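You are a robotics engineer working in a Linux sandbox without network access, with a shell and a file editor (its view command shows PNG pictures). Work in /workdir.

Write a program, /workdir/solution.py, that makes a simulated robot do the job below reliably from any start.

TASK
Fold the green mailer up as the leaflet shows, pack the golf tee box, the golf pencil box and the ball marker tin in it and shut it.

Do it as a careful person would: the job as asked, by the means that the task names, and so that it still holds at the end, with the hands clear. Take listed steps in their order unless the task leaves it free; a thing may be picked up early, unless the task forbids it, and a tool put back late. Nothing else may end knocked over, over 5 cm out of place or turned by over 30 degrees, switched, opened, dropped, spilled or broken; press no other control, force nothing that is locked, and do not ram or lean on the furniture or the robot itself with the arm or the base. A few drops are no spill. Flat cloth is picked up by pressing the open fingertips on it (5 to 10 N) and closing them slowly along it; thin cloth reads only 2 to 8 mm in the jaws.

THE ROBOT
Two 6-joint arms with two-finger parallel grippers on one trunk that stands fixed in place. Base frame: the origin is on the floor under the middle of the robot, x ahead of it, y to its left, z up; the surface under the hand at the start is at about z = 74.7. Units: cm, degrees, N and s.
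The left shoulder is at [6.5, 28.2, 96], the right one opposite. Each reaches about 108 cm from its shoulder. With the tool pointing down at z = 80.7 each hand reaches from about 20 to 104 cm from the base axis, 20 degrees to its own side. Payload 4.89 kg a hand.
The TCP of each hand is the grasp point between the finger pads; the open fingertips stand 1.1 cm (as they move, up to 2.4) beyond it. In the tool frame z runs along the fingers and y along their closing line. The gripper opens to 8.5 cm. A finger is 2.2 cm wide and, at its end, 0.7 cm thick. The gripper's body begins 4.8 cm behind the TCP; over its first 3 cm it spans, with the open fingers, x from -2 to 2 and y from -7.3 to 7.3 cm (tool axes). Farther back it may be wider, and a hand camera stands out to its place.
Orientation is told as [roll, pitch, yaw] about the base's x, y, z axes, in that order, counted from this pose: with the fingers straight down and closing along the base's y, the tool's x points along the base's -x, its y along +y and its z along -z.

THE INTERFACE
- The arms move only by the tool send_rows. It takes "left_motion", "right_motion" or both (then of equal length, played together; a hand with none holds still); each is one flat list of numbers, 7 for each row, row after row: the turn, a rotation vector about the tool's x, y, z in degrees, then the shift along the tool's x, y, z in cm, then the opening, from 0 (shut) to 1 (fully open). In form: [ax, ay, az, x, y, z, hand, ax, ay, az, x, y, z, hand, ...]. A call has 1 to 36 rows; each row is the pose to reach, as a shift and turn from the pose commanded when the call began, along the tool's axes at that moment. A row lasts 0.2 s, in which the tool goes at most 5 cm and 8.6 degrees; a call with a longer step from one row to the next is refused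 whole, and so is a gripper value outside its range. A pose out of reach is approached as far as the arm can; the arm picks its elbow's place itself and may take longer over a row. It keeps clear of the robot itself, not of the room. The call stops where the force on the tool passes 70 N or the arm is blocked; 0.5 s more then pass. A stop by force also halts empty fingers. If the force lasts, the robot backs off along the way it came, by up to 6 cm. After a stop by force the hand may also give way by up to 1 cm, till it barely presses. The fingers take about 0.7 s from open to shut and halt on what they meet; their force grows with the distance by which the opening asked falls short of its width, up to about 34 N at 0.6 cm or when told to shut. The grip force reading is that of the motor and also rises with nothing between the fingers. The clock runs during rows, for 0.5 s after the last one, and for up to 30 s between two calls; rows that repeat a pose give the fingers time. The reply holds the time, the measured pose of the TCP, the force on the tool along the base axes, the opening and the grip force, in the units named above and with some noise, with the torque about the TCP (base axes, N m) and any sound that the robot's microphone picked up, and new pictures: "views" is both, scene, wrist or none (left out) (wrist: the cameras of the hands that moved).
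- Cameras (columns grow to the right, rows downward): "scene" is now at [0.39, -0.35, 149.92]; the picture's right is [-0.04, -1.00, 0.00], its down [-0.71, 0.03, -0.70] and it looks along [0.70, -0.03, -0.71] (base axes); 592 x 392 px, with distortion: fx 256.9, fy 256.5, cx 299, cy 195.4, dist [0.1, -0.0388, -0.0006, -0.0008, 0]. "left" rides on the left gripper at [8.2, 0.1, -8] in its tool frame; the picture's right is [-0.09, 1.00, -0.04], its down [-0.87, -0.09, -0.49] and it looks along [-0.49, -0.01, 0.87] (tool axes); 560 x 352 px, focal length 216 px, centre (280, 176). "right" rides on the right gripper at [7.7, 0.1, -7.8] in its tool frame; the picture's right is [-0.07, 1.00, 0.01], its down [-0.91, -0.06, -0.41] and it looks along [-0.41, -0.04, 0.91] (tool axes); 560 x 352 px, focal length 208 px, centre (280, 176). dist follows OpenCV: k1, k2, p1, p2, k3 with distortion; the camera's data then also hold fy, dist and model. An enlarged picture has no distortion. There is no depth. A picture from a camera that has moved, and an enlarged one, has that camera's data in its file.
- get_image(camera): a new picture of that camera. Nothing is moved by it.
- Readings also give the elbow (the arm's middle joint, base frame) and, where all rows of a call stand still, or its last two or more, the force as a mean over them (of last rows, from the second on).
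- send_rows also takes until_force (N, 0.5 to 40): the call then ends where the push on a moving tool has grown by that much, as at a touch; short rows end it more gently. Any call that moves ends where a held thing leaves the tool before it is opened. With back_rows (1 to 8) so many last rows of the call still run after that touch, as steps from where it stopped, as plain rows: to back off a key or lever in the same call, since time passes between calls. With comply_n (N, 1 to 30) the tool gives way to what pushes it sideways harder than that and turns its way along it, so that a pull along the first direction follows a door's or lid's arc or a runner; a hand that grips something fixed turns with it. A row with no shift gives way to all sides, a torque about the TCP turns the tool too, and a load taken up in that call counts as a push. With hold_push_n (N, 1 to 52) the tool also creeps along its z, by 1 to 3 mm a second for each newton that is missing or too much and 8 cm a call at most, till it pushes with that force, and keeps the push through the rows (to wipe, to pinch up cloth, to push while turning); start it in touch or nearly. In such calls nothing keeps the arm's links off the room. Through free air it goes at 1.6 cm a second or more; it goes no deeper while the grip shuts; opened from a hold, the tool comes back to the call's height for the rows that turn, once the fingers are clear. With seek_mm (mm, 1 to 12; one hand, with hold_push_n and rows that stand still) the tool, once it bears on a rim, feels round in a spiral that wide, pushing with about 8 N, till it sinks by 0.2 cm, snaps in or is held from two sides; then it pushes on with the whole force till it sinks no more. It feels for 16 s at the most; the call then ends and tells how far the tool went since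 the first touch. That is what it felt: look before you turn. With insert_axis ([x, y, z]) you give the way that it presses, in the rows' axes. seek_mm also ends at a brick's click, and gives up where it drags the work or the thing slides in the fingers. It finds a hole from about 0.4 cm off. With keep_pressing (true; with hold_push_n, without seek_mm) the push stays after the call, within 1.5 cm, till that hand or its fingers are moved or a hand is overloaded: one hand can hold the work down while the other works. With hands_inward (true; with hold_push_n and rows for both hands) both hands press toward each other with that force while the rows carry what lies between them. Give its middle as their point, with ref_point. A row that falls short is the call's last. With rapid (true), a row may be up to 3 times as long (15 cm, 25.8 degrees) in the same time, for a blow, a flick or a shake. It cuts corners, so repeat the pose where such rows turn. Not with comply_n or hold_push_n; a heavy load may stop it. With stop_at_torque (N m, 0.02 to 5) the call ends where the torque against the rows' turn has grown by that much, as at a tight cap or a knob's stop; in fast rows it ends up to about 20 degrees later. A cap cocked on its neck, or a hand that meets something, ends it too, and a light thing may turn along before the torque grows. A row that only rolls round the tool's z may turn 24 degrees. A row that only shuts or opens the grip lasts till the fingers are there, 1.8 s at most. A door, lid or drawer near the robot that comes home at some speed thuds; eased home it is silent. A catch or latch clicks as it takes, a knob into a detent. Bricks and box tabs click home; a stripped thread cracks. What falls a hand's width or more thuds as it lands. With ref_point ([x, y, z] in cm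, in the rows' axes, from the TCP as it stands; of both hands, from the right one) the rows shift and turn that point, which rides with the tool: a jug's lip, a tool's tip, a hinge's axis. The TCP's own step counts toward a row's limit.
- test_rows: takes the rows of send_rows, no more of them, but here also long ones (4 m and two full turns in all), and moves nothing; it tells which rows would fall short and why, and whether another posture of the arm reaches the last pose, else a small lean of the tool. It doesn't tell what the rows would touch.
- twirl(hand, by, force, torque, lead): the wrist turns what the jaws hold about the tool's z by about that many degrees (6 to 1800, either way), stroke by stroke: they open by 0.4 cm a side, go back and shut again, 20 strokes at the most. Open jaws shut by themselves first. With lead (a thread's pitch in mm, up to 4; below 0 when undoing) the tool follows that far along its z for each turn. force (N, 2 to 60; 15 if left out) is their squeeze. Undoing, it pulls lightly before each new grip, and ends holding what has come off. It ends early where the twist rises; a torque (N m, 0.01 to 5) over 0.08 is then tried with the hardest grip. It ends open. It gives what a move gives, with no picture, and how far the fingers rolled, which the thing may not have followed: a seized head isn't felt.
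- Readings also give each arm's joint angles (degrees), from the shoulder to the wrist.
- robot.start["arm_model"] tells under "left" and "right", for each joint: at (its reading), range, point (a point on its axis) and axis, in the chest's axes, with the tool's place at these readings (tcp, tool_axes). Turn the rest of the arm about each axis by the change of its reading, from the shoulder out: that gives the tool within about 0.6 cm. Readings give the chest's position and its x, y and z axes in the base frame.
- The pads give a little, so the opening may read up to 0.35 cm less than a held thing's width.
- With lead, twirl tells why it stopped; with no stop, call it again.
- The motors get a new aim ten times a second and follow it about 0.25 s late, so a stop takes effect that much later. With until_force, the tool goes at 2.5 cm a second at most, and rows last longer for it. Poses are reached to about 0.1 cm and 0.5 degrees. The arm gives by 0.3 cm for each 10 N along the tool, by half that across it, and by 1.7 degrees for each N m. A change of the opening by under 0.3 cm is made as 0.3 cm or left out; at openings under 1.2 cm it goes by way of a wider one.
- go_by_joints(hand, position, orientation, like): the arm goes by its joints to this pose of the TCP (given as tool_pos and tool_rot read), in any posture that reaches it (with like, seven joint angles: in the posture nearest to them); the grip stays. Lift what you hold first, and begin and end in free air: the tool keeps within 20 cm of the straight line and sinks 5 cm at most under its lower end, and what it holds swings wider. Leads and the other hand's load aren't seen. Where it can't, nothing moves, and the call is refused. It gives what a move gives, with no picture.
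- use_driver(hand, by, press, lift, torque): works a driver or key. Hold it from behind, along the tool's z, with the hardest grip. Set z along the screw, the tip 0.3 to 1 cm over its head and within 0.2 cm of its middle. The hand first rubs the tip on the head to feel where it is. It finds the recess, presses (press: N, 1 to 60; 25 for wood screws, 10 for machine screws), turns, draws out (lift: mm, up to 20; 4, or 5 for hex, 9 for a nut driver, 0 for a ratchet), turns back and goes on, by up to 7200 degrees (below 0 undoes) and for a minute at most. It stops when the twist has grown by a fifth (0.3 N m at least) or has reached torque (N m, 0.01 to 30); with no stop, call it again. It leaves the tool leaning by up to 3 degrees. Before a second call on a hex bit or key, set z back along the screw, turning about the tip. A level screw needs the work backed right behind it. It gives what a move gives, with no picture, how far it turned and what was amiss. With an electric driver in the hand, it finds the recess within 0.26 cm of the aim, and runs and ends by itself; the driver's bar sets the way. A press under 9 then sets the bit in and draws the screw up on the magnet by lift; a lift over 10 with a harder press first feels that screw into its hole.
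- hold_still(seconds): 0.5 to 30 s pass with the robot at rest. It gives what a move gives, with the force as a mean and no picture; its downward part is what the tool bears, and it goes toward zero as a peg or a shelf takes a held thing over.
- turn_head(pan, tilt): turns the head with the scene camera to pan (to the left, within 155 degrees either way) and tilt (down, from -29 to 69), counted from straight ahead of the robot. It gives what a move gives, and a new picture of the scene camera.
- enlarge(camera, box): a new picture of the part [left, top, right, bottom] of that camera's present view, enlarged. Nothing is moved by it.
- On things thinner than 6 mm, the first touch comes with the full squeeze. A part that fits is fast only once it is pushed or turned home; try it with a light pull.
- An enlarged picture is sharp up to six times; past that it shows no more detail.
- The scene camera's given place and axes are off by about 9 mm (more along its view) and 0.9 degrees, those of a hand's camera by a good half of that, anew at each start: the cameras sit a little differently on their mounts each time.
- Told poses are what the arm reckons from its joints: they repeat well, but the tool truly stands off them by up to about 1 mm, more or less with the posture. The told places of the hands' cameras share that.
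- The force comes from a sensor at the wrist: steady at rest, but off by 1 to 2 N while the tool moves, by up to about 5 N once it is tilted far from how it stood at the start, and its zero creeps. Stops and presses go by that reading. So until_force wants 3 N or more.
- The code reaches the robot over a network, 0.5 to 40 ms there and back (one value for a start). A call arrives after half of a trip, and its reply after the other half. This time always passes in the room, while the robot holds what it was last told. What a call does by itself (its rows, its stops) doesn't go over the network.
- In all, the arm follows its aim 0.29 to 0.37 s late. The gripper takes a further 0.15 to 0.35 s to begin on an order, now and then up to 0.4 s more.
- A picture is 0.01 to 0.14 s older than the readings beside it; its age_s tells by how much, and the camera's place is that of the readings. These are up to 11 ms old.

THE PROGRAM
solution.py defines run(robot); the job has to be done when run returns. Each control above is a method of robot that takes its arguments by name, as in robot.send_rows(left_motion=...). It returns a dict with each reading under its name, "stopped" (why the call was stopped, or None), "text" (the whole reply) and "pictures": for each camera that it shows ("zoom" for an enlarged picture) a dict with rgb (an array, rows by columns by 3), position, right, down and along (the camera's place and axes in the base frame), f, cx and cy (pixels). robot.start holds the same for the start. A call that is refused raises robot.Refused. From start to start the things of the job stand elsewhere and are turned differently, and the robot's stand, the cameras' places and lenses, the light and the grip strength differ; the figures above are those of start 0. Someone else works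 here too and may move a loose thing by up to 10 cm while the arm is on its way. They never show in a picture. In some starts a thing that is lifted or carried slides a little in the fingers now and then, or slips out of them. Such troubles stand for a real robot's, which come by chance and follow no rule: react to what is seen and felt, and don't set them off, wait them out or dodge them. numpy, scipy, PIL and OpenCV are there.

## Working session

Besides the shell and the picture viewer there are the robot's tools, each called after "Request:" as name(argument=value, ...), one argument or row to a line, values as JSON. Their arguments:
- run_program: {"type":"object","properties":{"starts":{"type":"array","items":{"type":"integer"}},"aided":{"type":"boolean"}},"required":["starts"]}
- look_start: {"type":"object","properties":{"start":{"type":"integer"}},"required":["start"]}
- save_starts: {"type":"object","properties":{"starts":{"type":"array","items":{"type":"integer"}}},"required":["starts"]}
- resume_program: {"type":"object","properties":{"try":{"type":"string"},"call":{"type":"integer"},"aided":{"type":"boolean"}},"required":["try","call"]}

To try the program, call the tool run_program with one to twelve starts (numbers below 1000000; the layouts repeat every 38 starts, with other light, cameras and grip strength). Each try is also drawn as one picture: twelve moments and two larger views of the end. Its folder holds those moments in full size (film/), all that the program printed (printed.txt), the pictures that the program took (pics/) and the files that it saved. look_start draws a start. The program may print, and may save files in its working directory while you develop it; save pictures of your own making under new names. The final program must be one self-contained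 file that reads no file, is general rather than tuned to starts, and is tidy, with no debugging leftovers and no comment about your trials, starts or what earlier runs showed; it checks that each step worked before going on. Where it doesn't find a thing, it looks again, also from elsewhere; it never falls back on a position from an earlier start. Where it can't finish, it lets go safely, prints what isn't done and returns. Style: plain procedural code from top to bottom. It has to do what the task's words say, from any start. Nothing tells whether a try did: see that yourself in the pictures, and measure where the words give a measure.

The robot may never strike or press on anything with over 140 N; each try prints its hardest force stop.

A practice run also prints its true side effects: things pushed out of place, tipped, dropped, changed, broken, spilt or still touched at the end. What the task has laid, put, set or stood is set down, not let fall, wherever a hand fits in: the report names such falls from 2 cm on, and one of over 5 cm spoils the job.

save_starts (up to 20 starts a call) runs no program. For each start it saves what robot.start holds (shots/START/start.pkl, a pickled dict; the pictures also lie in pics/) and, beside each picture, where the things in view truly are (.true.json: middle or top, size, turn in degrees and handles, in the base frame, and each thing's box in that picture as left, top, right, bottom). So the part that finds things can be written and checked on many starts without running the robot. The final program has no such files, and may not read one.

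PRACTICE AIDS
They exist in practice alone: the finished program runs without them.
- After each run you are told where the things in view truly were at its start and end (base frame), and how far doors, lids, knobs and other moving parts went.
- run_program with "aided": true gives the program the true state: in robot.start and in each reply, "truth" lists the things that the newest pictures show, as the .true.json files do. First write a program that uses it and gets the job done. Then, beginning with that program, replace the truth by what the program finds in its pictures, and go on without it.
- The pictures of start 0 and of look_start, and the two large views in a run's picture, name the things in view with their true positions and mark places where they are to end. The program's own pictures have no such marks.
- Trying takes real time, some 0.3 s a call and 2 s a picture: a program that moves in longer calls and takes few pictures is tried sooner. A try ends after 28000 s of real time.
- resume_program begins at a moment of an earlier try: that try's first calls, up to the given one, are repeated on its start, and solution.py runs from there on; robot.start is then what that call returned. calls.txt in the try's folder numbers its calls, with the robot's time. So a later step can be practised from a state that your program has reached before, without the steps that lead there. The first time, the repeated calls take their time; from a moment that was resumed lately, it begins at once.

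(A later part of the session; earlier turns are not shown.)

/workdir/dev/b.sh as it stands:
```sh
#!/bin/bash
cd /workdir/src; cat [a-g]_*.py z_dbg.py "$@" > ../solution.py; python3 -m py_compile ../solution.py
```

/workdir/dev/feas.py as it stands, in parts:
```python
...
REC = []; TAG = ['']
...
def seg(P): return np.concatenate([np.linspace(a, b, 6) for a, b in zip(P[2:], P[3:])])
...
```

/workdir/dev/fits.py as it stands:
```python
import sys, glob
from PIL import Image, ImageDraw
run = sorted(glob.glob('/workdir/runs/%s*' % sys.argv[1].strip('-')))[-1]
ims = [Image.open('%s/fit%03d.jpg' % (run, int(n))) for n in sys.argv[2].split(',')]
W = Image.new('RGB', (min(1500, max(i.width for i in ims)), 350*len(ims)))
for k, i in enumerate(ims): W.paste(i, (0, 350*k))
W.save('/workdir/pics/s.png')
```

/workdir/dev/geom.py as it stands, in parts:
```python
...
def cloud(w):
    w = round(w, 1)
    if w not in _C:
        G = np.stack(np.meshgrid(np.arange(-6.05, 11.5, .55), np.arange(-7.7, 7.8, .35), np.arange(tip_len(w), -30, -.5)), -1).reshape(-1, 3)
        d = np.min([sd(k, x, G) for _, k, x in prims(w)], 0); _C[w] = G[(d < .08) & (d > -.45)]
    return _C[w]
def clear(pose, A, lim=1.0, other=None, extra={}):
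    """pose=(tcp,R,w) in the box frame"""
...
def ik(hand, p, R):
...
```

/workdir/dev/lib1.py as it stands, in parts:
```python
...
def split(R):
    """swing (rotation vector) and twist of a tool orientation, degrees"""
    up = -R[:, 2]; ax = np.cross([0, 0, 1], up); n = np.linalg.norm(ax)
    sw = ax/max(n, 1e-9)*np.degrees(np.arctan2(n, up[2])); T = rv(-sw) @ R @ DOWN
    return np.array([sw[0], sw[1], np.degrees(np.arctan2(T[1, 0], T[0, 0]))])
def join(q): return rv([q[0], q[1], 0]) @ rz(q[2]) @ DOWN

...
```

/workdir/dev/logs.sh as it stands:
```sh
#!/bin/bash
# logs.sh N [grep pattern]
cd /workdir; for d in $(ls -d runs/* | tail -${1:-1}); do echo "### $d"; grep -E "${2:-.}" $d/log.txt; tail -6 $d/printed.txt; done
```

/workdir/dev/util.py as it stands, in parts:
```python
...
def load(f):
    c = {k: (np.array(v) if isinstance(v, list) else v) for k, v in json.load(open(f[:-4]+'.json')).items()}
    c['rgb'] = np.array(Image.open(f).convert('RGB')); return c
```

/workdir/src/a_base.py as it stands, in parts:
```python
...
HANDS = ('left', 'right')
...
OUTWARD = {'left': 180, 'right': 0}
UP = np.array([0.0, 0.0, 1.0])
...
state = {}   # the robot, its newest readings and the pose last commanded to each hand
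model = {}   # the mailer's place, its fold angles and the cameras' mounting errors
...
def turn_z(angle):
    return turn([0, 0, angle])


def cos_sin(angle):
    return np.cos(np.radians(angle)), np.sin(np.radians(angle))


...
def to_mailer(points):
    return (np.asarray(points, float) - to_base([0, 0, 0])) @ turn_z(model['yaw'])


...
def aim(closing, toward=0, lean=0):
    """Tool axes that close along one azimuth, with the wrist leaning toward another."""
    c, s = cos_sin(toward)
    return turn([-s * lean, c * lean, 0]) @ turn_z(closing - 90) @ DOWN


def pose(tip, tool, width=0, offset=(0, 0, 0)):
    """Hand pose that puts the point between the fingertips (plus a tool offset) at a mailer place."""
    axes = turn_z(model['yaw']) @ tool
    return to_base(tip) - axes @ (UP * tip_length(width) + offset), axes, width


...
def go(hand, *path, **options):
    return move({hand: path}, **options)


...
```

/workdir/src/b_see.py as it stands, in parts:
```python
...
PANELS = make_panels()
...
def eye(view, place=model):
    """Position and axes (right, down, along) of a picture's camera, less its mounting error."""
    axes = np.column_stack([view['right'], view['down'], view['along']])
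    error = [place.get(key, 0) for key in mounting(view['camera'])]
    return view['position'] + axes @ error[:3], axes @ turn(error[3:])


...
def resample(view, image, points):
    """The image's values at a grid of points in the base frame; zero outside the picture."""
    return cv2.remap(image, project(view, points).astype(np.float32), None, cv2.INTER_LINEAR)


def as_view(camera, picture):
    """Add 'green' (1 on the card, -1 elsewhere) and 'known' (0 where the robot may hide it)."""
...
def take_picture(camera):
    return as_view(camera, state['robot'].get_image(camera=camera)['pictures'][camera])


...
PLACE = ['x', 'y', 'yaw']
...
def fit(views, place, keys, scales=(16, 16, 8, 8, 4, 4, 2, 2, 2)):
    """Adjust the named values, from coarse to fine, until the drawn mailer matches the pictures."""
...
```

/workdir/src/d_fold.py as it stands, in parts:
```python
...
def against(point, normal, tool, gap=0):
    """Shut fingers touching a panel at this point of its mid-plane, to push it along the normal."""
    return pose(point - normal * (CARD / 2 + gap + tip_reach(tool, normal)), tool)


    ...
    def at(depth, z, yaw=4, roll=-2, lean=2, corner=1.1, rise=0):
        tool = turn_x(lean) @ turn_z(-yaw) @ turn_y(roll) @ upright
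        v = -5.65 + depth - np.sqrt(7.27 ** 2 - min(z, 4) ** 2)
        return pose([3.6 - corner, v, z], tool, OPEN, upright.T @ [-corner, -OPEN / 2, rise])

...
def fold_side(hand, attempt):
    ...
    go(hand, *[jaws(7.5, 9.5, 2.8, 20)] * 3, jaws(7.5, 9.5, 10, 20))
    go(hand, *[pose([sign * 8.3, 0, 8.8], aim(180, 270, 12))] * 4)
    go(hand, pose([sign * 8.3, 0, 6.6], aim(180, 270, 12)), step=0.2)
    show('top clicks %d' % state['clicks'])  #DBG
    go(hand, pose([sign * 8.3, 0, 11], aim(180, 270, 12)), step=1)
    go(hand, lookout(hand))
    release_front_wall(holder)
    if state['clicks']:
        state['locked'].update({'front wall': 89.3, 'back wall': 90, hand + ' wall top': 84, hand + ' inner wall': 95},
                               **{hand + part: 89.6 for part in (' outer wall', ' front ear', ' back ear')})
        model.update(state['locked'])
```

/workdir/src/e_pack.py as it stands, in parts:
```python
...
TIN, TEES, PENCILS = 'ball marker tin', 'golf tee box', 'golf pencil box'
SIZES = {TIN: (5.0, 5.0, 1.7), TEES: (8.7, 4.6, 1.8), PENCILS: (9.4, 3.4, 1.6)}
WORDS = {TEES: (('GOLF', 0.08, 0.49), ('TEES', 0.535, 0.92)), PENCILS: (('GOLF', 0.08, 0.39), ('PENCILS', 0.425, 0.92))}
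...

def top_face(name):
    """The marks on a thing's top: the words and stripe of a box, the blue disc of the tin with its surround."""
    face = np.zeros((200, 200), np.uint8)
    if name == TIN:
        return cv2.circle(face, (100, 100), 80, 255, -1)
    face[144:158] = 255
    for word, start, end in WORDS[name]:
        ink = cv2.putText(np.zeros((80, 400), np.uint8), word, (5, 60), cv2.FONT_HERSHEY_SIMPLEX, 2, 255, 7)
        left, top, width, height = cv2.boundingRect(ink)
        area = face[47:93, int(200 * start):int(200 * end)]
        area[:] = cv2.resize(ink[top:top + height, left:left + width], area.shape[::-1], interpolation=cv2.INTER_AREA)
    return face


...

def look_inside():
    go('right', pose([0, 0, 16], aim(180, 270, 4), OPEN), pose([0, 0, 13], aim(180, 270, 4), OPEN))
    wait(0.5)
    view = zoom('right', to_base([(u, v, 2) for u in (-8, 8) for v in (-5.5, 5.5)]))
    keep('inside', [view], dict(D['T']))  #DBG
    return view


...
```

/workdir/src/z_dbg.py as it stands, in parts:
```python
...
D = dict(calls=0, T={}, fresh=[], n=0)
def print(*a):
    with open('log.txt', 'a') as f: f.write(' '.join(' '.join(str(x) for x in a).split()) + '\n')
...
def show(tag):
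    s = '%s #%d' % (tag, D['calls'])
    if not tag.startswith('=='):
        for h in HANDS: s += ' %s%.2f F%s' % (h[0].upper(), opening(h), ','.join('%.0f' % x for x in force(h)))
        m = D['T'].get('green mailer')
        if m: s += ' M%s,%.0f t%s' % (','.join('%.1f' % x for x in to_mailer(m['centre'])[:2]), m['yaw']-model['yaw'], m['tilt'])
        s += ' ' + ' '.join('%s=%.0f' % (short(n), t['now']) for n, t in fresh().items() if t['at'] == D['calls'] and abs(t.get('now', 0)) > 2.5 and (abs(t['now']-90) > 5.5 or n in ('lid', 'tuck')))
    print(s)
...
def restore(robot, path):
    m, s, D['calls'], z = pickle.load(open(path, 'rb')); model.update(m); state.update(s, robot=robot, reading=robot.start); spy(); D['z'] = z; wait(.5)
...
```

```bash
cd /workdir/dev && cat > t5.py <<'E'
import pickle, geom
for f in 'a_base', 'b_see', 'c_place', 'd_fold': exec(open('../src/%s.py' % f).read())
m, s, _, _ = pickle.load(open('../runs/032_start7/st109.pkl', 'rb')); model.update(m)
hand='right'; sign=1
def push(end, angle, gap=0, out=0):
    c, s = cos_sin(angle)
    r = np.interp(angle, (40, 90), (4.0, 3.6))
    tool = turn_z(-sign * np.interp(angle, (60, 140), (0, 12 * (end > 0)))) @ aim(180, OUTWARD[hand], 56)
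    return against([sign * (8.5 + r * c + out), end * (5.65 - r * s), 1.8], np.array([-sign * s, -end * c, 0]), tool, gap)
print('tray', to_mailer([71.4,-19.1,76]))
for a in ((-1,0,2.5,7),(-1,0,2.5),(-1,90),(-1,150),(1,0,2.5,7),(1,150)):
    p=push(*a); j, L, D = geom.ik(hand, p[0], p[1]); c = to_mailer(geom.cloud(0)@p[1].T+p[0]); c=c[c[:,2]<3]
    print(a, j.round(), [to_mailer(x).round().tolist() for x in L[2:]], c.max(0))
E
python3 t5.py; sed -n 108,128p ../runs/032_start7/calls.txt | cut -c1-150; python3 - <<'E'
import pickle,glob
for f in sorted(glob.glob('/workdir/runs/032_start7/look*.pkl'))[:6]:
    T=pickle.load(open(f,'rb'))[3]
    print(f[-7:], {k:(t['centre'],t['yaw']) for k,t in T.items() if 'tray' in k or 'golf' in k or 'tin' in k})
E
```

```text
tray [ 37.15 -12.05   0.63]
(-1, 0, 2.5, 7) [  5.  52.  85. 127. 145. -11.] [[51.0, -47.0, 47.0], [53.0, -21.0, 18.0], [55.0, -21.0, 18.0], [40.0, -19.0, 18.0], [40.0, -21.0, 19.0], [42.0, -9.0, 17.0]] [30.92 -8.3   2.94]
(-1, 0, 2.5) [ 10.  54.  83. 136. 146.  -1.] [[47.0, -46.0, 46.0], [47.0, -20.0, 17.0], [49.0, -20.0, 17.0], [34.0, -19.0, 17.0], [34.0, -21.0, 17.0], [35.0, -9.0, 17.0]] [23.92 -8.3   2.94]
(-1, 90) [ 13.  63.  64. 130. 146.   3.] [[46.0, -43.0, 40.0], [44.0, -12.0, 16.0], [46.0, -12.0, 16.0], [31.0, -12.0, 16.0], [31.0, -14.0, 16.0], [31.0, -2.0, 17.0]] [20.31 -0.95  2.94]
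(-1, 150) [ 15.  63.  64. 134. 146.   7.] [[44.0, -43.0, 40.0], [41.0, -12.0, 16.0], [44.0, -12.0, 16.0], [29.0, -13.0, 16.0], [29.0, -15.0, 15.0], [28.0, -3.0, 17.0]] [17.41 -1.69  2.94]
(1, 0, 2.5, 7) [  6.  79.  28.  99. 146.  -9.] [[51.0, -39.0, 29.0], [53.0, -2.0, 18.0], [56.0, -2.0, 18.0], [41.0, -0.0, 18.0], [41.0, -2.0, 18.0], [42.0, 9.0, 17.0]] [30.92 10.5   2.94]
(1, 150) [ 16.  68.  58. 149. 143.  28.] [[44.0, -41.0, 36.0], [41.0, -10.0, 13.0], [43.0, -10.0, 13.0], [28.0, -11.0, 13.0], [28.0, -13.0, 12.0], [28.0, -2.0, 17.0]] [17.32  4.03  2.94]
108 288.7 s enlarge
109 288.7 s enlarge
110 295.3 s send_rows
111 298.3 s send_rows
112 300.9 s send_rows
113 302.1 s send_rows
114 304.6 s send_rows
115 308.8 s send_rows
116 317.3 s hold_still
117 320.1 s send_rows
118 322.0 s send_rows
119 326.2 s send_rows
120 334.7 s hold_still
121 337.6 s send_rows
122 340.4 s send_rows
123 344.6 s send_rows
124 345.6 s hold_still
125 345.7 s enlarge
126 345.7 s enlarge
127 345.8 s enlarge
128 352.9 s send_rows
053.pkl {'golf tee box': ([72.1, -11.7, 76.8], 165.0), 'golf pencil box': ([69.7, -18.7, 76.7], -174.0), 'ball marker tin': ([69.8, -25.0, 76.7], -151.0)}
091.pkl {'golf tee box': ([72.1, -11.7, 76.8], 165.0), 'golf pencil box': ([69.7, -18.7, 76.7], -174.0), 'ball marker tin': ([69.8, -25.0, 76.7], -151.0)}
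109.pkl {'golf tee box': ([72.1, -11.7, 76.8], 165.0), 'golf pencil box': ([69.7, -18.7, 76.7], -174.0), 'ball marker tin': ([69.8, -25.0, 76.7], -151.0)}
127.pkl {'golf tee box': ([71.1, -4.3, 76.8], 131.0), 'golf pencil box': ([62.9, -9.5, 76.7], 138.0), 'ball marker tin': ([58.6, -14.2, 76.7], 162.0)}
157.pkl {'golf tee box': ([71.1, -4.3, 76.8], 131.0), 'golf pencil box': ([62.9, -9.5, 76.7], 138.0), 'ball marker tin': ([58.6, -14.2, 76.7], 162.0)}
185.pkl {'golf tee box': ([71.1, -4.3, 76.8], 131.0), 'golf pencil box': ([62.9, -9.5, 76.7], 138.0), 'ball marker tin': ([58.6, -14.2, 76.7], 162.0)}
```

```bash
cd /workdir && cat dev/t2.py; ls shots/0 shots/0/pics | head -20; python3 - <<'E'
import glob
from PIL import Image, ImageDraw
W=Image.new('RGB',(5*330,4*200))
for i in range(20):
    im=Image.open(glob.glob('/workdir/shots/%d/pics/*scene.png'%i)[0]).convert('RGB').crop((130,60,460,260)); ImageDraw.Draw(im).text((3,3),str(i),fill=(255,0,255))
    W.paste(im,((i%5)*330,(i//5)*200))
W.save('/workdir/pics/s.png')
E
```

```text
import pickle, time
from PIL import Image
for f in 'a_base', 'b_see', 'c_place': exec(open('../src/%s.py' % f).read())
ims = []
for n in range(20):
    s = pickle.load(open('/workdir/shots/%d/start.pkl' % n, 'rb')); t = time.time()
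    v = as_view('scene', s['pictures']['scene']); model.clear(); model['z'] = 75
    q, p = search_blank(v); model.update(fit([v], p, PLACE, (4, 2, 2)))
    ins, cl = map_table(v); g = choose_place(ins, cl); pl = plan_slide(g, ins, cl); st = [[model[k] for k in PLACE]]+pl
    print(n, np.round(st).astype(int).tolist(), [choose_spots(np.linspace(a, b, 12), ins) for a, b in zip(st, st[1:])] if len(pl) > 1 else '')
    G = table_grid(); im = resample(v, v['rgb'], G); K = lambda a: cv2.resize(a.astype('u1'), None, fx=2.5, fy=2.5, interpolation=cv2.INTER_NEAREST); im = K(im)
    for m, c in [(ins > 0, (0, 0, 255)), (cl < 0, (255, 0, 0)), (footprint(dict(zip(PLACE, g), z=75), G), (255, 0, 255))]: im[cv2.Canny(K(m)*255, 100, 200) > 0] = c
    ims.append(im[::-1, ::-1][25:320, 40:360])
Image.fromarray(np.vstack([np.hstack(ims[i:i+5]) for i in range(0, 20, 5)])).save('/workdir/pics/s.png')
shots/0:
pics
start.pkl

shots/0/pics:
000_left.json
000_left.png
000_left.true.json
000_right.json
000_right.png
000_right.true.json
000_scene.json
000_scene.png
000_scene.true.json
```

View /workdir/pics/s.png

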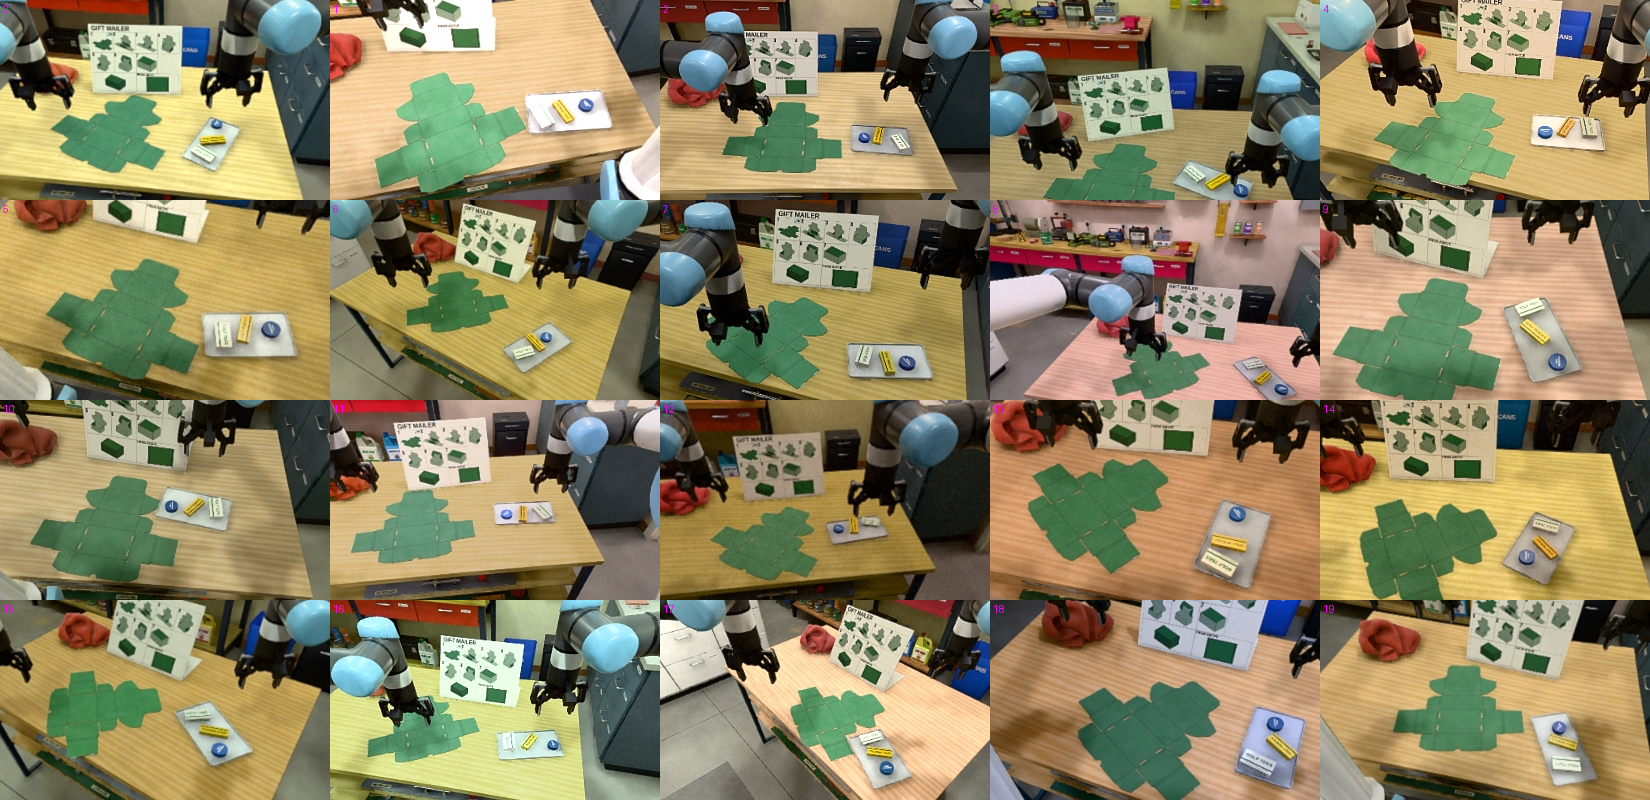

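```bash
cd /workdir && cat > dev/r3.py <<'E'
def run(robot):
    restore(robot, '/workdir/runs/032_start1/st201.pkl')
    for name in (TEES, PENCILS):
        t = D['T'][name]; take_picture('scene'); t = D['T'][name]
        top = np.array([*t['centre'][:2], t['foot_top_z'][1]]); W = t['size'][1]
        heading = (t['yaw'] - model['yaw']) % 180 + 180
        def over(z, w): return pose(to_mailer(top) + UP*z, aim(heading-90, heading, 12), w)
        go('right', over(10, W+1.3), over(2, W+1.3)); go('right', over(-1.2, W+1.3), step=.5)
        def rep(tag): r = state['reading']; print(name, W, tag, r['right_grip_width'], r['right_grasp_force'], r['stopped'])
        for w in W + np.arange(.3, -.61, -.1):
            go('right', *[over(-1.2, W+.8)]*3); go('right', *[over(-1.2, w)]*2); rep('cmd %.2f' % w)
            if state['reading']['right_grasp_force'] > 3 and w < W:
                go('right', over(-.7, w)); take_picture('right'); print('  lifted', round(D['T'][name]['foot_top_z'][1]-top[2], 2), D['T'][name]['tilt']); rep('  up'); go('right', over(-1.2, w))
        go('right', *[over(-1.2, W+.8)]*3, over(10, W+.8))
E
python3 - <<'E'
import pickle,base64
p='/workdir/src/z_dbg.py'; s=open(p).read()
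s+='''_rows = in_rows
def in_rows(paths, step, spin):
    r = _rows(paths, step, spin)
    with open('rows.pkl', 'ab') as f: pickle.dump((D.get('phase'), {h: [(to_mailer(p), turn_z(-model['yaw']) @ a, w) for p, a, w in r[h]] for h in r}), f)
    return r
'''
s=s.replace("    if not tag.startswith('=='):","    if tag.startswith('=='): D['phase'] = tag[3:-2]\n    else:")
open(p,'w').write(s)
E
dev/b.sh ../dev/r3.py
```

```text
(no output)
```

Request:
resume_program(
  try="032_start1",
  call=201,
  aided=true,
)

```text
start 1: the program ran to its end; ended at 577 s after 79 calls; force stops 0; side effects: none; picture: runs/033_start1/film.png
truly, at the start (base frame, cm): green mailer middle [36.1, 13.9, 76.1], turned -72.0 degrees; golf tee box middle [41.9, -16.2, 77.4], turned 19.0 degrees; green mailer inside top [36.5, 14.0, 76.3], turned -72.0 degrees; golf pencil box middle [43.0, -23.9, 77.1], turned 21.0 degrees; ball marker tin middle [44.3, -32.2, 77.2], turned 31.0 degrees; green mailer tuck flap middle [62.0, 22.1, 76.1], turned to -0.0 degrees (shut 90.0, open 0.0); green mailer lid middle [53.7, 19.5, 76.1], turned to -0.0 degrees (shut 90.0, open 0.0); green mailer right lid wing middle [56.8, 9.5, 76.1], turned to 0.0 degrees (shut 90.0, open 0.0); green mailer left lid wing middle [50.5, 29.4, 76.1], turned to 0.0 degrees (shut 90.0, open 0.0); green mailer back wall middle [45.0, 16.7, 76.1], turned to -0.0 degrees (shut 90.0, open 0.0); green mailer right back ear middle [48.1, 6.2, 76.1], turned to -0.0 degrees (shut 90.0, open 0.0); green mailer left back ear middle [41.5, 27.2, 76.1], turned to 0.0 degrees (shut 90.0, open 0.0); mailer leaflet middle [87.5, 16.7, 89.3], turned -96.0 degrees; gift tray middle [43.3, -25.3, 76.5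], turned 177.0 degrees; green mailer right outer wall middle [39.8, 2.0, 76.1], turned to -0.0 degrees (shut 90.0, open 0.0); green mailer left outer wall middle [32.3, 25.8, 76.1], turned to -0.0 degrees (shut 90.0, open 0.0)
truly, at the end (base frame, cm): green mailer middle [48.3, 19.1, 76.1], turned -90.0 degrees; golf tee box middle [41.8, -16.1, 77.4], turned 19.0 degrees; green mailer inside top [48.7, 19.1, 76.3], turned -90.0 degrees; golf pencil box middle [43.0, -23.8, 77.1], turned 21.0 degrees; ball marker tin middle [50.2, 14.5, 77.1], turned 120.0 degrees; gift tray middle [43.3, -25.3, 76.5], turned 177.0 degrees; green mailer left lid wing middle [54.2, 29.5, 88.9], turned to 0.1 degrees (shut 90.0, open 0.0); green mailer tuck flap middle [54.6, 19.1, 97.7], turned to -0.4 degrees (shut 90.0, open 0.0); green mailer left wall top middle [48.3, 27.6, 83.4], turned to 92.0 degrees (shut 90.0, open 0.0); green mailer lid middle [54.2, 19.1, 88.9], turned to -1.4 degrees (shut 90.0, open 0.0); green mailer left outer wall middle [48.3, 27.9, 79.8], turned to 89.6 degrees (shut 90.0, open 0.0); green mailer left back ear middle [51.4, 27.6, 79.7], turned to 89.5 degrees (shut 90.0, open 0.0); green mailer left inner wall middle [48.3, 27.2, 79.8], turned to 87.5 degrees (shut 90.0, open 0.0); green mailer back wall middle [54.0, 19.1, 79.8], turned to 89.3 degrees (shut 90.0, open 0.0); green mailer front wall middle [42.6, 19.0, 79.8], turned to 89.9 degrees (shut 90.0, open 0.0); green mailer right lid wing middle [54.2, 8.6, 88.9], turned to 0.5 degrees (shut 90.0, open 0.0)
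truly, parts that move: green mailer tuck flap turns from 90 (shut) to 0 (open) degrees: -0 at the start, -11.1 to 0.8 on the way, -0.4 at the end; green mailer lid turns from 90 (shut) to 0 (open) degrees: -0 at the start, -3.4 to 10.3 on the way, -1.4 at the end; green mailer right lid wing turns from 90 (shut) to 0 (open) degrees: 0 at the start, 0 to 1.3 on the way, 0.5 at the end; green mailer left lid wing turns from 90 (shut) to 0 (open) degrees: 0 at the start, 0 to 0.1 on the way, 0.1 at the end; green mailer back wall turns from 90 (shut) to 0 (open) degrees: -0 at the start, -0.4 to 150.5 on the way, 89.3 at the end; green mailer right back ear turns from 90 (shut) to 0 (open) degrees: -0 at the start, -38 to 141.9 on the way, 89.5 at the end; green mailer left back ear turns from 90 (shut) to 0 (open) degrees: 0 at the start, -38 to 143.4 on the way, 89.5 at the end; green mailer right outer wall turns from 90 (shut) to 0 (open) degrees: -0 at the start, -0 to 90.3 on the way, 89.6 at the end
```

```bash
cd /workdir && dev/logs.sh 1
```

```text
### runs/033_start1
golf tee box 4.9 cmd 5.20 5.2 0.0 None
golf tee box 4.9 cmd 5.10 5.12 0.1 None
golf tee box 4.9 cmd 5.00 5.0 0.0 None
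golf tee box 4.9 cmd 4.90 4.92 0.1 None
golf tee box 4.9 cmd 4.80 4.88 2.7 None
golf tee box 4.9 cmd 4.70 4.88 6.7 None
lifted 0.5 0
golf tee box 4.9 up 4.88 5.9 None
golf tee box 4.9 cmd 4.60 4.84 10.5 None
lifted 0.5 0
golf tee box 4.9 up 4.84 10.8 None
golf tee box 4.9 cmd 4.50 4.84 15.6 None
lifted 0.7 0
golf tee box 4.9 up 4.84 16.0 None
golf tee box 4.9 cmd 4.40 4.72 17.8 None
lifted 0.5 0
golf tee box 4.9 up 4.72 17.1 None
golf tee box 4.9 cmd 4.30 4.68 20.8 None
lifted 0.6 0
golf tee box 4.9 up 4.68 20.8 None
golf pencil box 3.3 cmd 3.60 3.6 0.1 None
golf pencil box 3.3 cmd 3.50 3.48 0.1 None
golf pencil box 3.3 cmd 3.40 3.4 0.0 None
golf pencil box 3.3 cmd 3.30 3.28 0.7 None
golf pencil box 3.3 cmd 3.20 3.28 2.5 None
golf pencil box 3.3 cmd 3.10 3.28 6.9 None
lifted 0.5 0
golf pencil box 3.3 up 3.28 6.5 None
golf pencil box 3.3 cmd 3.00 3.24 11.1 None
lifted 0.5 0
golf pencil box 3.3 up 3.24 11.1 None
golf pencil box 3.3 cmd 2.90 3.24 15.5 None
lifted 0.5 0
golf pencil box 3.3 up 3.24 16.3 None
golf pencil box 3.3 cmd 2.80 3.16 22.2 None
lifted 0.5 0
golf pencil box 3.3 up 3.16 21.9 None
golf pencil box 3.3 cmd 2.70 3.12 23.1 None
lifted 0.5 0
golf pencil box 3.3 up 3.12 22.6 None
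```

```bash
cd /workdir && python3 - <<'E'
from PIL import Image
fs=['0/it173','0/it178','0/it194','0/it201','1/it187','7/it198','7/it205','0/it229','0/it264']
W=Image.new('RGB',(3*440,3*290))
for i,f in enumerate(fs):
    im=Image.open('/workdir/runs/032_start%s.jpg'%f); im.thumbnail((440,290)); W.paste(im,((i%3)*440,(i//3)*290))
W.save('/workdir/pics/s.png')
E
```

```text
(no output)
```

View /workdir/pics/s.png

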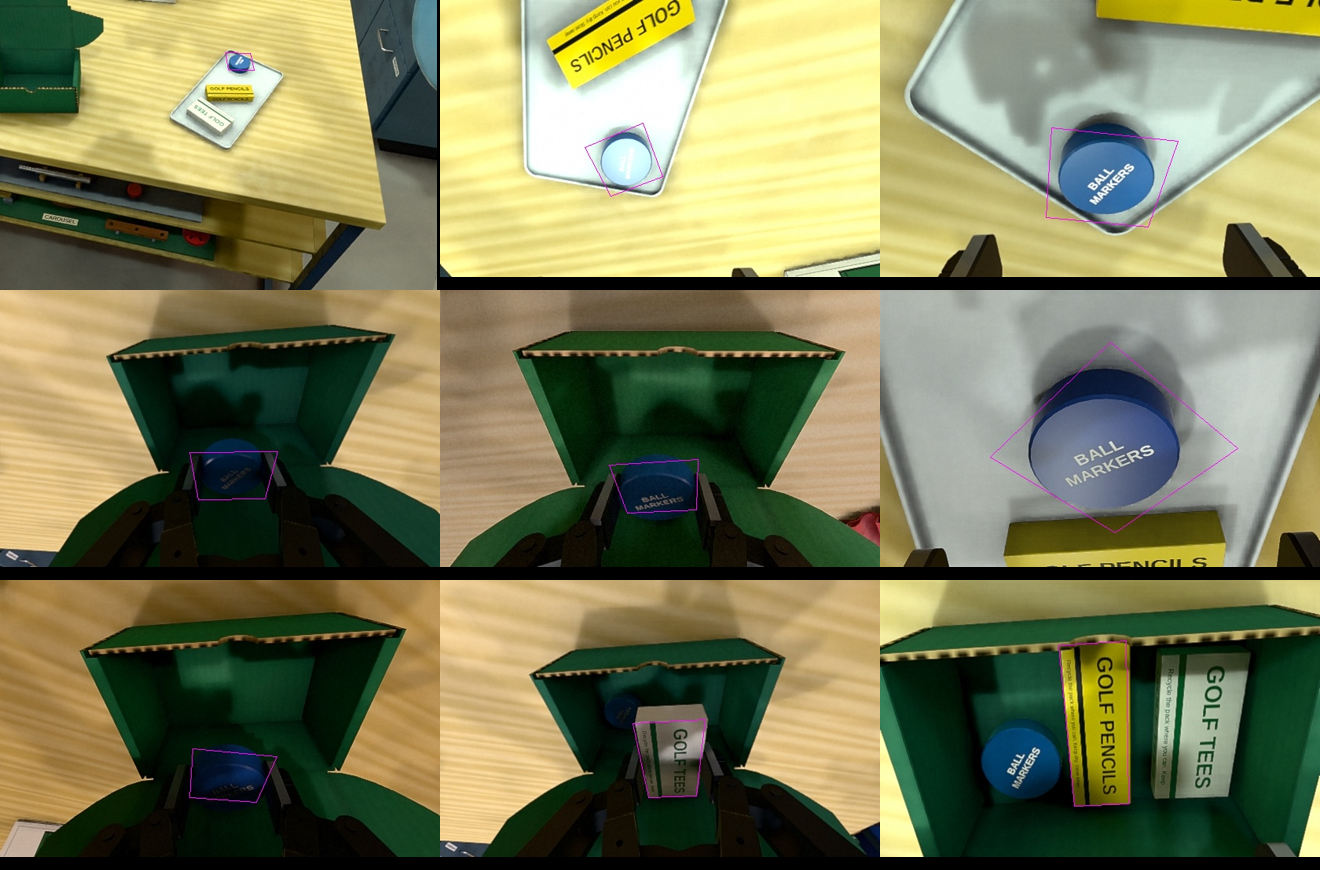

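```bash
cd /workdir && ls -l --time-style=full-iso runs/032_start*/st00*.pkl runs/032_start*/film.png runs/033*/film.png | awk '{print $7,$9}'; python3 - <<'E'
p='/workdir/src/e_pack.py'; s=open(p).read()
a=s.index('def top_face'); b=s.index('def look_inside')
s=s[:a]+'''def top_face(name, slant):
    """A box's printed words and stripe, or the tin's outline as it looks from a camera at this slant."""
    face = np.zeros((200, 200), np.uint8)
    if name == TIN:
        foot = 100 + np.clip(slant[:2], -1.5, 1.5) * [1, -1] * 140 * SIZES[TIN][2] / SIZES[TIN][0]
        return cv2.line(face, (100, 100), (int(foot[0]), int(foot[1])), 255, 140)
    face[144:158] = 255
    for word, start, end in WORDS[name]:
        ink = cv2.putText(np.zeros((80, 400), np.uint8), word, (5, 60), cv2.FONT_HERSHEY_SIMPLEX, 2, 255, 7)
        left, top, width, height = cv2.boundingRect(ink)
        area = face[47:93, int(200 * start):int(200 * end)]
        area[:] = cv2.resize(ink[top:top + height, left:left + width], area.shape[::-1], interpolation=cv2.INTER_AREA)
    return face


def marks(name, view, grid, cell):
    """The same kind of marks as the picture shows them on a level grid."""
    red, green, blue = cv2.split(cv2.GaussianBlur(resample(view, view['rgb'], grid).astype(np.float32), (3, 3), 0))
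    window = np.ones((int(0.7 / cell) | 1,) * 2)
    if name == TIN:
        blueness = np.clip((blue - np.maximum(red, 0.85 * green)) / (blue + red + 30), 0.04, 0.14)
        return 2 * cv2.morphologyEx(blueness, cv2.MORPH_CLOSE, window)
    paper, paper_blue = (cv2.morphologyEx(channel, cv2.MORPH_CLOSE, window) for channel in (red, blue))
    yellow = (paper - paper_blue) / (paper + paper_blue + 10)
    return np.minimum((paper - red) / (paper + 20), 0.3) * (yellow > 0.08 if name == PENCILS else yellow < 0.35)


def match(name, view, middle, reach, yaws, scales, cell):
    """The best place for a thing's top within reach of middle, over these turns and sizes."""
    half = reach + 6.5
    down, along = np.mgrid[-half:half:cell, -half:half:cell]
    grain = 0.012 * (np.indices(down.shape).sum(0) % 2).astype(np.float32)
    size = np.array(SIZES[name][:2]) / (0.7 if name == TIN else 1) / cell
    sight = eye(view)[0] - middle
    full = top_face(name, sight / sight[2]).astype(np.float32)
    faces = [cv2.GaussianBlur(cv2.resize(full, tuple(np.round(size * scale).astype(int)), interpolation=cv2.INTER_AREA),
                              (0, 0), 1.3) for scale in scales]
    best = {'score': -2}
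    for yaw in yaws:
        grid = middle + np.dstack([along, -down, 0 * down]) @ turn_z(yaw).T
        seen = cv2.GaussianBlur(marks(name, view, grid, cell), (0, 0), 1) + grain
        for face in faces:
            scores = cv2.matchTemplate(seen, face, cv2.TM_CCOEFF_NORMED)
            if name != TIN:
                words = cv2.matchTemplate(seen, face[:int(0.6 * len(face))], cv2.TM_CCOEFF_NORMED)[:len(scores)]
                stripe = cv2.matchTemplate(seen, face[int(0.5 * len(face)):], cv2.TM_CCOEFF_NORMED)[-len(scores):]
                scores = (scores + np.minimum(words, stripe)) / 2
            _, score, _, (column, row) = cv2.minMaxLoc(scores)
            if score > best['score']:
                top = (grid[row, column] + grid[row + face.shape[0] - 1, column + face.shape[1] - 1]) / 2
                length, width = SIZES[name][:2] * np.divide(face.shape[::-1], size)
                best = dict(score=score, top=top, yaw=yaw, length=length, width=width)
    return best


def spot(name, view, middle, reach):
    """Search a picture for a thing whose top lies at the height of middle, roughly and then closely."""
    steps = np.arange(0.9, 1.11, 0.02)
    if name == TIN:
        return match(name, view, match(name, view, middle, reach, [0], [1], 0.16)['top'], 0, [0], steps, 0.07)
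    rough = match(name, view, middle, reach, range(0, 360, 6), [0.95, 1.05], 0.16)
    turned = match(name, view, rough['top'], 4, rough['yaw'] + np.array([174, 180, 186]), [0.94, 1, 1.06], 0.16)
    return max((match(name, view, guess['top'], 0, guess['yaw'] + np.arange(-4.5, 5, 1.5),
                      [(a, b) for a in steps for b in (0.94, 1, 1.06)], 0.07) for guess in (rough, turned)),
               key=lambda found: found['score'])


'''+s[b:]
open(p,'w').write(s)
E
cd dev; cat > t6.py <<'E'
import pickle, glob, time, sys
for f in 'a_base', 'b_see', 'e_pack': exec(open('../src/%s.py' % f).read())
out = {}
for f in sorted(sum([glob.glob('/workdir/runs/%s*/it[0-9]*.pkl' % a) for a in sys.argv[1:]], [])):
    (v,), m, (n, t, old), _, _ = pickle.load(open(f, 'rb')); model.clear(); model.update(m); t0 = time.time()
    if not t: continue
    top = np.array([*t['centre'][:2], old['top'][2]]); sc = v['camera'] == 'scene'; held = top[2] > m['z']+6
    r = spot(n, v, np.array([62, -17, top[2]]) if sc else top+[1, -1, 0], 32 if sc else 2 if held else 6)
    e = (r['top']-top) @ turn_z(m['yaw'])
    out.setdefault((n[-7:], 'scene' if sc else 'held' if held else 'wrist'), []).append('%s %.2f' % (f.split('start')[1][:-4].replace('it', ''), r['score']) + (' (%.1f,%.1f)' % tuple(e[:2]) if np.abs(e).max() > (.5 if sc else .25) else '') + (' W%.1f' % (r['width']-t['size'][1]) if abs(r['width']-t['size'][1]) > .35 else ''))
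for k in sorted(out): print(k, '; '.join(out[k]))
E
time python3 t6.py 032; python3 t4.py | head -12
```

```text
00:00:00.000000000 runs/032_start0/film.png
22:43:17.663487753 runs/032_start0/st006.pkl
00:00:00.000000000 runs/032_start1/film.png
22:43:10.299488084 runs/032_start1/st006.pkl
00:00:00.000000000 runs/032_start7/film.png
22:43:15.159487866 runs/032_start7/st006.pkl
00:00:00.000000000 runs/033_start1/film.png
('cil box', 'held') 0/257 0.91 (0.1,0.4); 7/269 0.86 (0.0,0.5); 7/273 0.83 (-0.1,0.3); 7/277 0.84 (-0.0,0.3)
('cil box', 'scene') 0/175 0.88; 0/188 0.88; 0/244 0.88; 1/171 0.86; 7/192 0.91; 7/256 0.89
('cil box', 'wrist') 0/247 0.93; 0/250 0.93; 0/264 0.88; 7/259 0.94; 7/262 0.93; 7/284 0.77 (0.0,0.7)
('ker tin', 'held') 0/201 0.93 (0.0,0.4); 1/187 0.88 (0.0,0.6); 7/205 0.91 (-0.2,0.8)
('ker tin', 'scene') 0/173 0.98; 0/186 0.98; 1/169 0.98; 7/186 0.99; 7/188 0.99; 7/190 0.94
('ker tin', 'wrist') 0/178 0.81; 0/191 0.99; 0/194 0.96; 0/210 0.97; 1/174 0.99 W-0.4; 1/177 0.97 W-0.5; 1/180 0.97 W-0.5; 1/196 0.98 (0.1,0.3); 7/187 0.00 (-6.6,10.3) W-0.5; 7/189 0.00 (-6.6,10.3) W-0.5; 7/195 0.99; 7/198 0.93 W-0.5; 7/214 0.98 (0.1,0.3)
('tee box', 'held') 0/229 0.84; 7/233 0.41; 7/237 0.40 (-0.8,-0.2); 7/241 0.41 (-0.8,0.5) W0.6
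('tee box', 'scene') 0/174 0.89; 0/187 0.89; 0/216 0.89; 1/170 0.73; 1/202 0.49 (-27.2,8.7) W-0.6; 1/220 0.48 (-27.3,9.6) W-0.6; 1/239 0.47 (-27.3,8.9) W-0.6; 1/260 0.45 (-27.3,8.9) W-0.6; 1/281 0.51 (-27.3,8.7) W-0.6; 1/302 0.49 (-27.3,9.6) W-0.6; 7/191 0.82; 7/220 0.82
('tee box', 'wrist') 0/219 0.91; 0/222 0.81; 0/238 0.89; 1/205 0.92; 1/208 0.91; 1/223 0.00 (4.2,-6.8); 1/226 0.00 (4.2,-6.8); 1/229 0.00 (4.2,-6.8); 1/242 0.00 (4.2,-6.8); 1/245 0.00 (4.2,-6.8); 1/248 0.00 (4.2,-6.8); 1/263 0.00 (4.2,-6.8); 1/266 0.00 (4.2,-6.8); 1/269 0.00 (4.2,-6.8); 1/284 0.00 (4.2,-6.8); 1/287 0.00 (4.2,-6.8); 1/290 0.00 (4.2,-6.8); 1/305 0.00 (4.2,-6.8); 1/308 0.00 (4.2,-6.8); 7/223 0.90; 7/226 0.90; 7/250 0.49 (7.2,-5.9)
ker tin | 0.99 [0.2 0.2] -31 -0.3 -0.3 | 0.99 [0.1 0. ] -31 -0.4 -0.4
tee box | 0.80 [0.3 0.1] -1 0.0 -0.3 | 0.93 [0.2 0. ] -1 0.0 -0.3
cil box | 0.93 [0.2 0.2] 0 -0.1 -0.1 | 0.45 [9.3 7.6] 70 -0.1 0.3
ker tin | 0.99 [0.3 0.4] 40 -0.2 -0.2 | 0.97 [-0.1  0.2] 40 0.2 0.2
tee box | 0.91 [0.2 0.3] 0 -0.1 -0.3 | 0.78 [-0.1  0.1] 0 0.1 -0.3
cil box | 0.94 [0.3 0.4] 0 -0.1 -0.0 | 0.85 [0.1 0.2] 0 -0.2 -0.2
ker tin | 0.99 [0.1 0.4] -180 0.0 0.0 | 0.99 [ 0.1 -0.1] -180 0.0 0.0
tee box | 0.92 [0.  0.2] 0 -0.1 -0.3 | 0.86 [0.  0.1] 0 0.1 -0.3
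cil box | 0.94 [0.1 0.4] 0 -0.1 -0.2 | 0.60 [-0.   0.2] 0 -0.3 -0.2
ker tin | 0.99 [0.3 0.4] 78 -0.2 -0.2 | 0.99 [ 0.1 -0. ] 78 -0.0 -0.0
tee box | 0.92 [0.1 0.2] 0 -0.0 -0.2 | 0.90 [0.1 0. ] 0 0.1 -0.2
cil box | 0.90 [0.1 0.3] -1 -0.2 -0.0 | 0.93 [0.1 0.1] -1 -0.2 -0.0
real	2m32.422s
user	2m24.730s
sys	0m7.832s
```

```bash
cd /workdir && ls -l --time-style=full-iso runs/032_start*/log.txt | awk '{print $7,$9}'; python3 dev/fits.py 032_start0 172
```

```text
23:09:26.455417301 runs/032_start0/log.txt
23:04:13.119431372 runs/032_start1/log.txt
23:11:12.131412555 runs/032_start7/log.txt
```

View /workdir/pics/s.png

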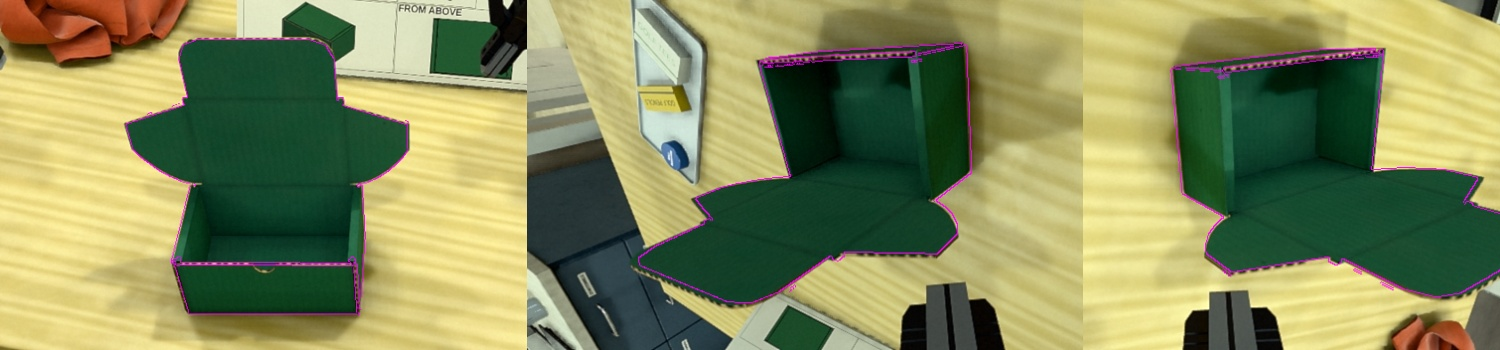

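```bash
cd /workdir/dev && cat > t7.py <<'E'
import pickle, glob, time, sys
for f in 'a_base', 'b_see': exec(open('../src/%s.py' % f).read())
for f in ['0/look172', '1/look168', '7/look185', '0/look269']:
    V, m, a, T, tints = pickle.load(open('/workdir/runs/032_start%s.pkl' % f, 'rb')); model.clear(); model.update(m); state.update(tints)
    V = [as_view(v['camera'], v) for v in V]; s = f
    for keys in ([], ['z'], ['front wall'], ['back wall'], ['front wall', 'back wall']):
        b = fit(V, m, PLACE+keys+['lid', 'left wing', 'right wing'][:1], (8, 4, 4, 2, 2)); model.update(b)
        s += ' | %s %s' % (np.round(to_mailer(T['green mailer']['centre'])[:2], 2), [round(b[k], 1) for k in keys+['lid']])
    print(s, {k: T[k]['now'] for k in ('front wall', 'back wall', 'lid') if k in T}, m['z'])
E
python3 t7.py; cat feas.py
```

```text
0/look172 | [ 0.02 -0.21] [np.float64(-0.3)] | [-0.   -0.15] [np.float64(74.8), np.float64(-0.1)] | [ 0.02 -0.3 ] [np.float64(88.0), np.float64(0.1)] | [ 0.02 -0.18] [np.float64(88.4), np.float64(2.0)] | [ 0.03 -0.26] [np.float64(88.3), np.float64(88.9), np.float64(1.7)] {'lid': 0.5} 74.62095379420357
1/look168 | [ 0.08 -0.17] [np.float64(-0.3)] | [ 0.07 -0.14] [np.float64(76.0), np.float64(-0.2)] | [ 0.08 -0.21] [np.float64(88.7), np.float64(-0.1)] | [ 0.08 -0.15] [np.float64(89.0), np.float64(1.2)] | [ 0.08 -0.19] [np.float64(88.8), np.float64(89.2), np.float64(1.0)] {'lid': 0.4} 75.91096493884582
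7/look185 | [-0.02 -0.25] [np.float64(-0.7)] | [-0.02 -0.22] [np.float64(75.4), np.float64(-0.7)] | [-0.01 -0.31] [np.float64(88.3), np.float64(-0.5)] | [-0.02 -0.22] [np.float64(88.7), np.float64(1.2)] | [-0.01 -0.27] [np.float64(88.6), np.float64(89.0), np.float64(0.9)] {'lid': 0.3} 75.37095379420357
0/look269 | [ 0.08 -0.27] [np.float64(-0.0)] | [ 0.06 -0.21] [np.float64(74.8), np.float64(0.1)] | [ 0.09 -0.34] [np.float64(88.1), np.float64(0.2)] | [ 0.08 -0.24] [np.float64(88.8), np.float64(1.7)] | [ 0.09 -0.31] [np.float64(88.3), np.float64(89.2), np.float64(1.3)] {'lid': 0.5} 74.62095379420357
import geom
for f in 'a_base', 'b_see', 'd_fold', 'f_lid': exec(open('../src/%s.py' % f).read())
REC = []; TAG = ['']
def move(paths, step=4, spin=8, **o):
    rows = in_rows(paths, 4, 15)
    for i in range(len(next(iter(rows.values())))):
        for h in rows: state[h] = rows[h][i]
        if not REC or any(np.linalg.norm(state[h][0]-state[h][1][:, 2]*24-REC[-1][1+k][0]+REC[-1][1+k][1][:, 2]*24) > 4 for k, h in enumerate(HANDS)) or i == len(rows[h])-1: REC.append((TAG[0], state['left'], state['right']))
show = snap = wait = confirm_place = lambda *a: None
opening = lambda h: .3
def force(h): F[0] += 1; return np.array([0, -5., 2])*F[0]
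F = [0]
def press_on(hand, spot, tool, push):
    tip = spot + UP * tip_reach(tool, UP); go(hand, pose(tip - tool[:, 2] * 14, tool), pose(tip, tool)); state['pressed'] = tip, tool
model.update({k: 0 for k in [*PANELS, 'x', 'y', 'z', 'yaw']})
for h in HANDS: state[h] = lookout(h)
for f, a in ((fold_front_wall, ()), (fold_back_wall, ()), (fold_ears, ('left',)), (fold_ears, ('right',)), (fold_side, ('right',)), (fold_side, ('left',)), (fold_wing, ('right',)), (fold_wing, ('left',)), (fold_tuck, ()), (shut_lid, ())):
    TAG[0] = f.__name__[5:9]+''.join(x[0] for x in a); f(*a, 0); park()
def seg(P): return np.concatenate([np.linspace(a, b, 6) for a, b in zip(P[2:], P[3:])])
def check(x, y, yaw):
    B = turn_z(yaw); O = np.array([x, y, 75]); w = {}
    def low(k, v, t):
        if k not in w or v < w[k][0]: w[k] = (v, t)
    for t, *ps in REC:
        L = []
        for h, p in zip(HANDS, ps):
            r = geom.ik(h, B@p[0]+O, B@p[1])
            if r is None: low('D', -1, t+h[0].upper()); continue
            low('D', 81.7-r[2], t+h[0].upper()); low('N', r[2]-24, t+h[0].upper()); low('S', min(r[0][4], 180-r[0][4])-15, t+h[0].upper())
            P = seg(r[1]+[B@p[0]+O-B@p[1][:, 2]*12]); L.append(P); low('T', P[:, 2].min()-75-7, t+h[0].upper())
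        if len(L) == 2: low('A', np.linalg.norm(L[0][:, None]-L[1], axis=2).min()-10, t)
    return w
if __name__ == '__main__':
    print(len(REC)); 
    for c in ((65.8, 23.6, -84), (48.4, 21.2, -79), (60, 10, -90), (72, 20, -80), (68, 25, -105)): print(c, {k: ('%.0f' % v[0], v[1]) for k, v in check(*c).items()})
    for yaw in (-115, -100, -85, -70, -55):
        print('yaw', yaw, ' x=44..80')
        for y in (34, 27, 20, 13, 6):
            print(y, ' '.join('%s%3.0f' % min(((k, v[0]) for k, v in check(x, y, yaw).items()), key=lambda e: e[1]) for x in range(44, 81, 4)))
```

```bash
cd /workdir && python3 - <<'E'
p='src/d_fold.py'; s=open(p).read()
s=s.replace("""        return against([sign * (8.5 + r * c + out), end * (5.65 - r * s), 1.8], np.array([-sign * s, -end * c, 0]), tool, gap)
""","""        point = [sign * (8.5 + r * c + out), end * (5.65 - r * s), 1.8 + 0.6 * out]
        return against(point, np.array([-sign * s, -end * c, 0]), tool, gap)
""")
s=s.replace("'front wall': 89.3,","'front wall': 90,")
open(p,'w').write(s)
E
cd dev && cat > sweep.py <<'E'
import geom, cv2
src = open('feas.py').read().split("def seg(P)")[0].replace("> 4 for k", "> 1 for k").replace("in_rows(paths, 4, 15)", "in_rows(paths, 1.5, 8)")
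exec(src)
groups = {'flat': ('fron', 'back'), 'ears+sides': ('ears', 'side'), 'lid': ('wing', 'tuck', 'lid')}
ims = []
for g, tags in groups.items():
    H = np.full((100, 120), 99.)
    for t, *ps in REC:
        if not t.startswith(tags): continue
        for h, p in zip(HANDS, ps):
            c = geom.cloud(round(p[2]))[::3] @ p[1].T + p[0]
            B = turn_z(-90); O = np.array([60, 19, 75]); r = geom.ik(h, B@p[0]+O, B@p[1])
            if r:
                L = (np.concatenate([np.linspace(a, b, 8) for a, b in zip(r[1][2:], r[1][3:])])-O) @ B
                S = np.random.RandomState(0).randn(300, 3); S *= 4.5/np.linalg.norm(S, axis=1)[:, None]; c = np.r_[c, (L[:, None]+S).reshape(-1, 3)]
            np.minimum.at(H, (np.clip(50-c[:, 1], 0, 99).astype(int), np.clip(c[:, 0]+60, 0, 119).astype(int)), c[:, 2])
    im = np.full((100, 120, 3), 255, 'u1')
    for z, col in ((28, (220, 220, 220)), (14, (150, 200, 255)), (8, (255, 200, 0)), (3.2, (255, 0, 0))): im[H < z] = col
    im = cv2.resize(im, None, fx=4, fy=4, interpolation=cv2.INTER_NEAREST)
    for k in range(0, 480, 40): cv2.line(im, (k, 0), (k, 400), (120, 120, 120)); cv2.line(im, (0, k), (480, k), (120, 120, 120))
    for n, P in PANELS.items(): cv2.polylines(im, [np.round((np.array(P[3])*[1, -1]+[60, 50])*4).astype('i4')], True, (0, 120, 0))
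    ims.append(im)
cv2.imwrite('/workdir/pics/s.png', np.hstack(ims)[..., ::-1])
E
time python3 sweep.py
```

```text
real	0m7.687s
user	0m6.891s
sys	0m0.238s
```

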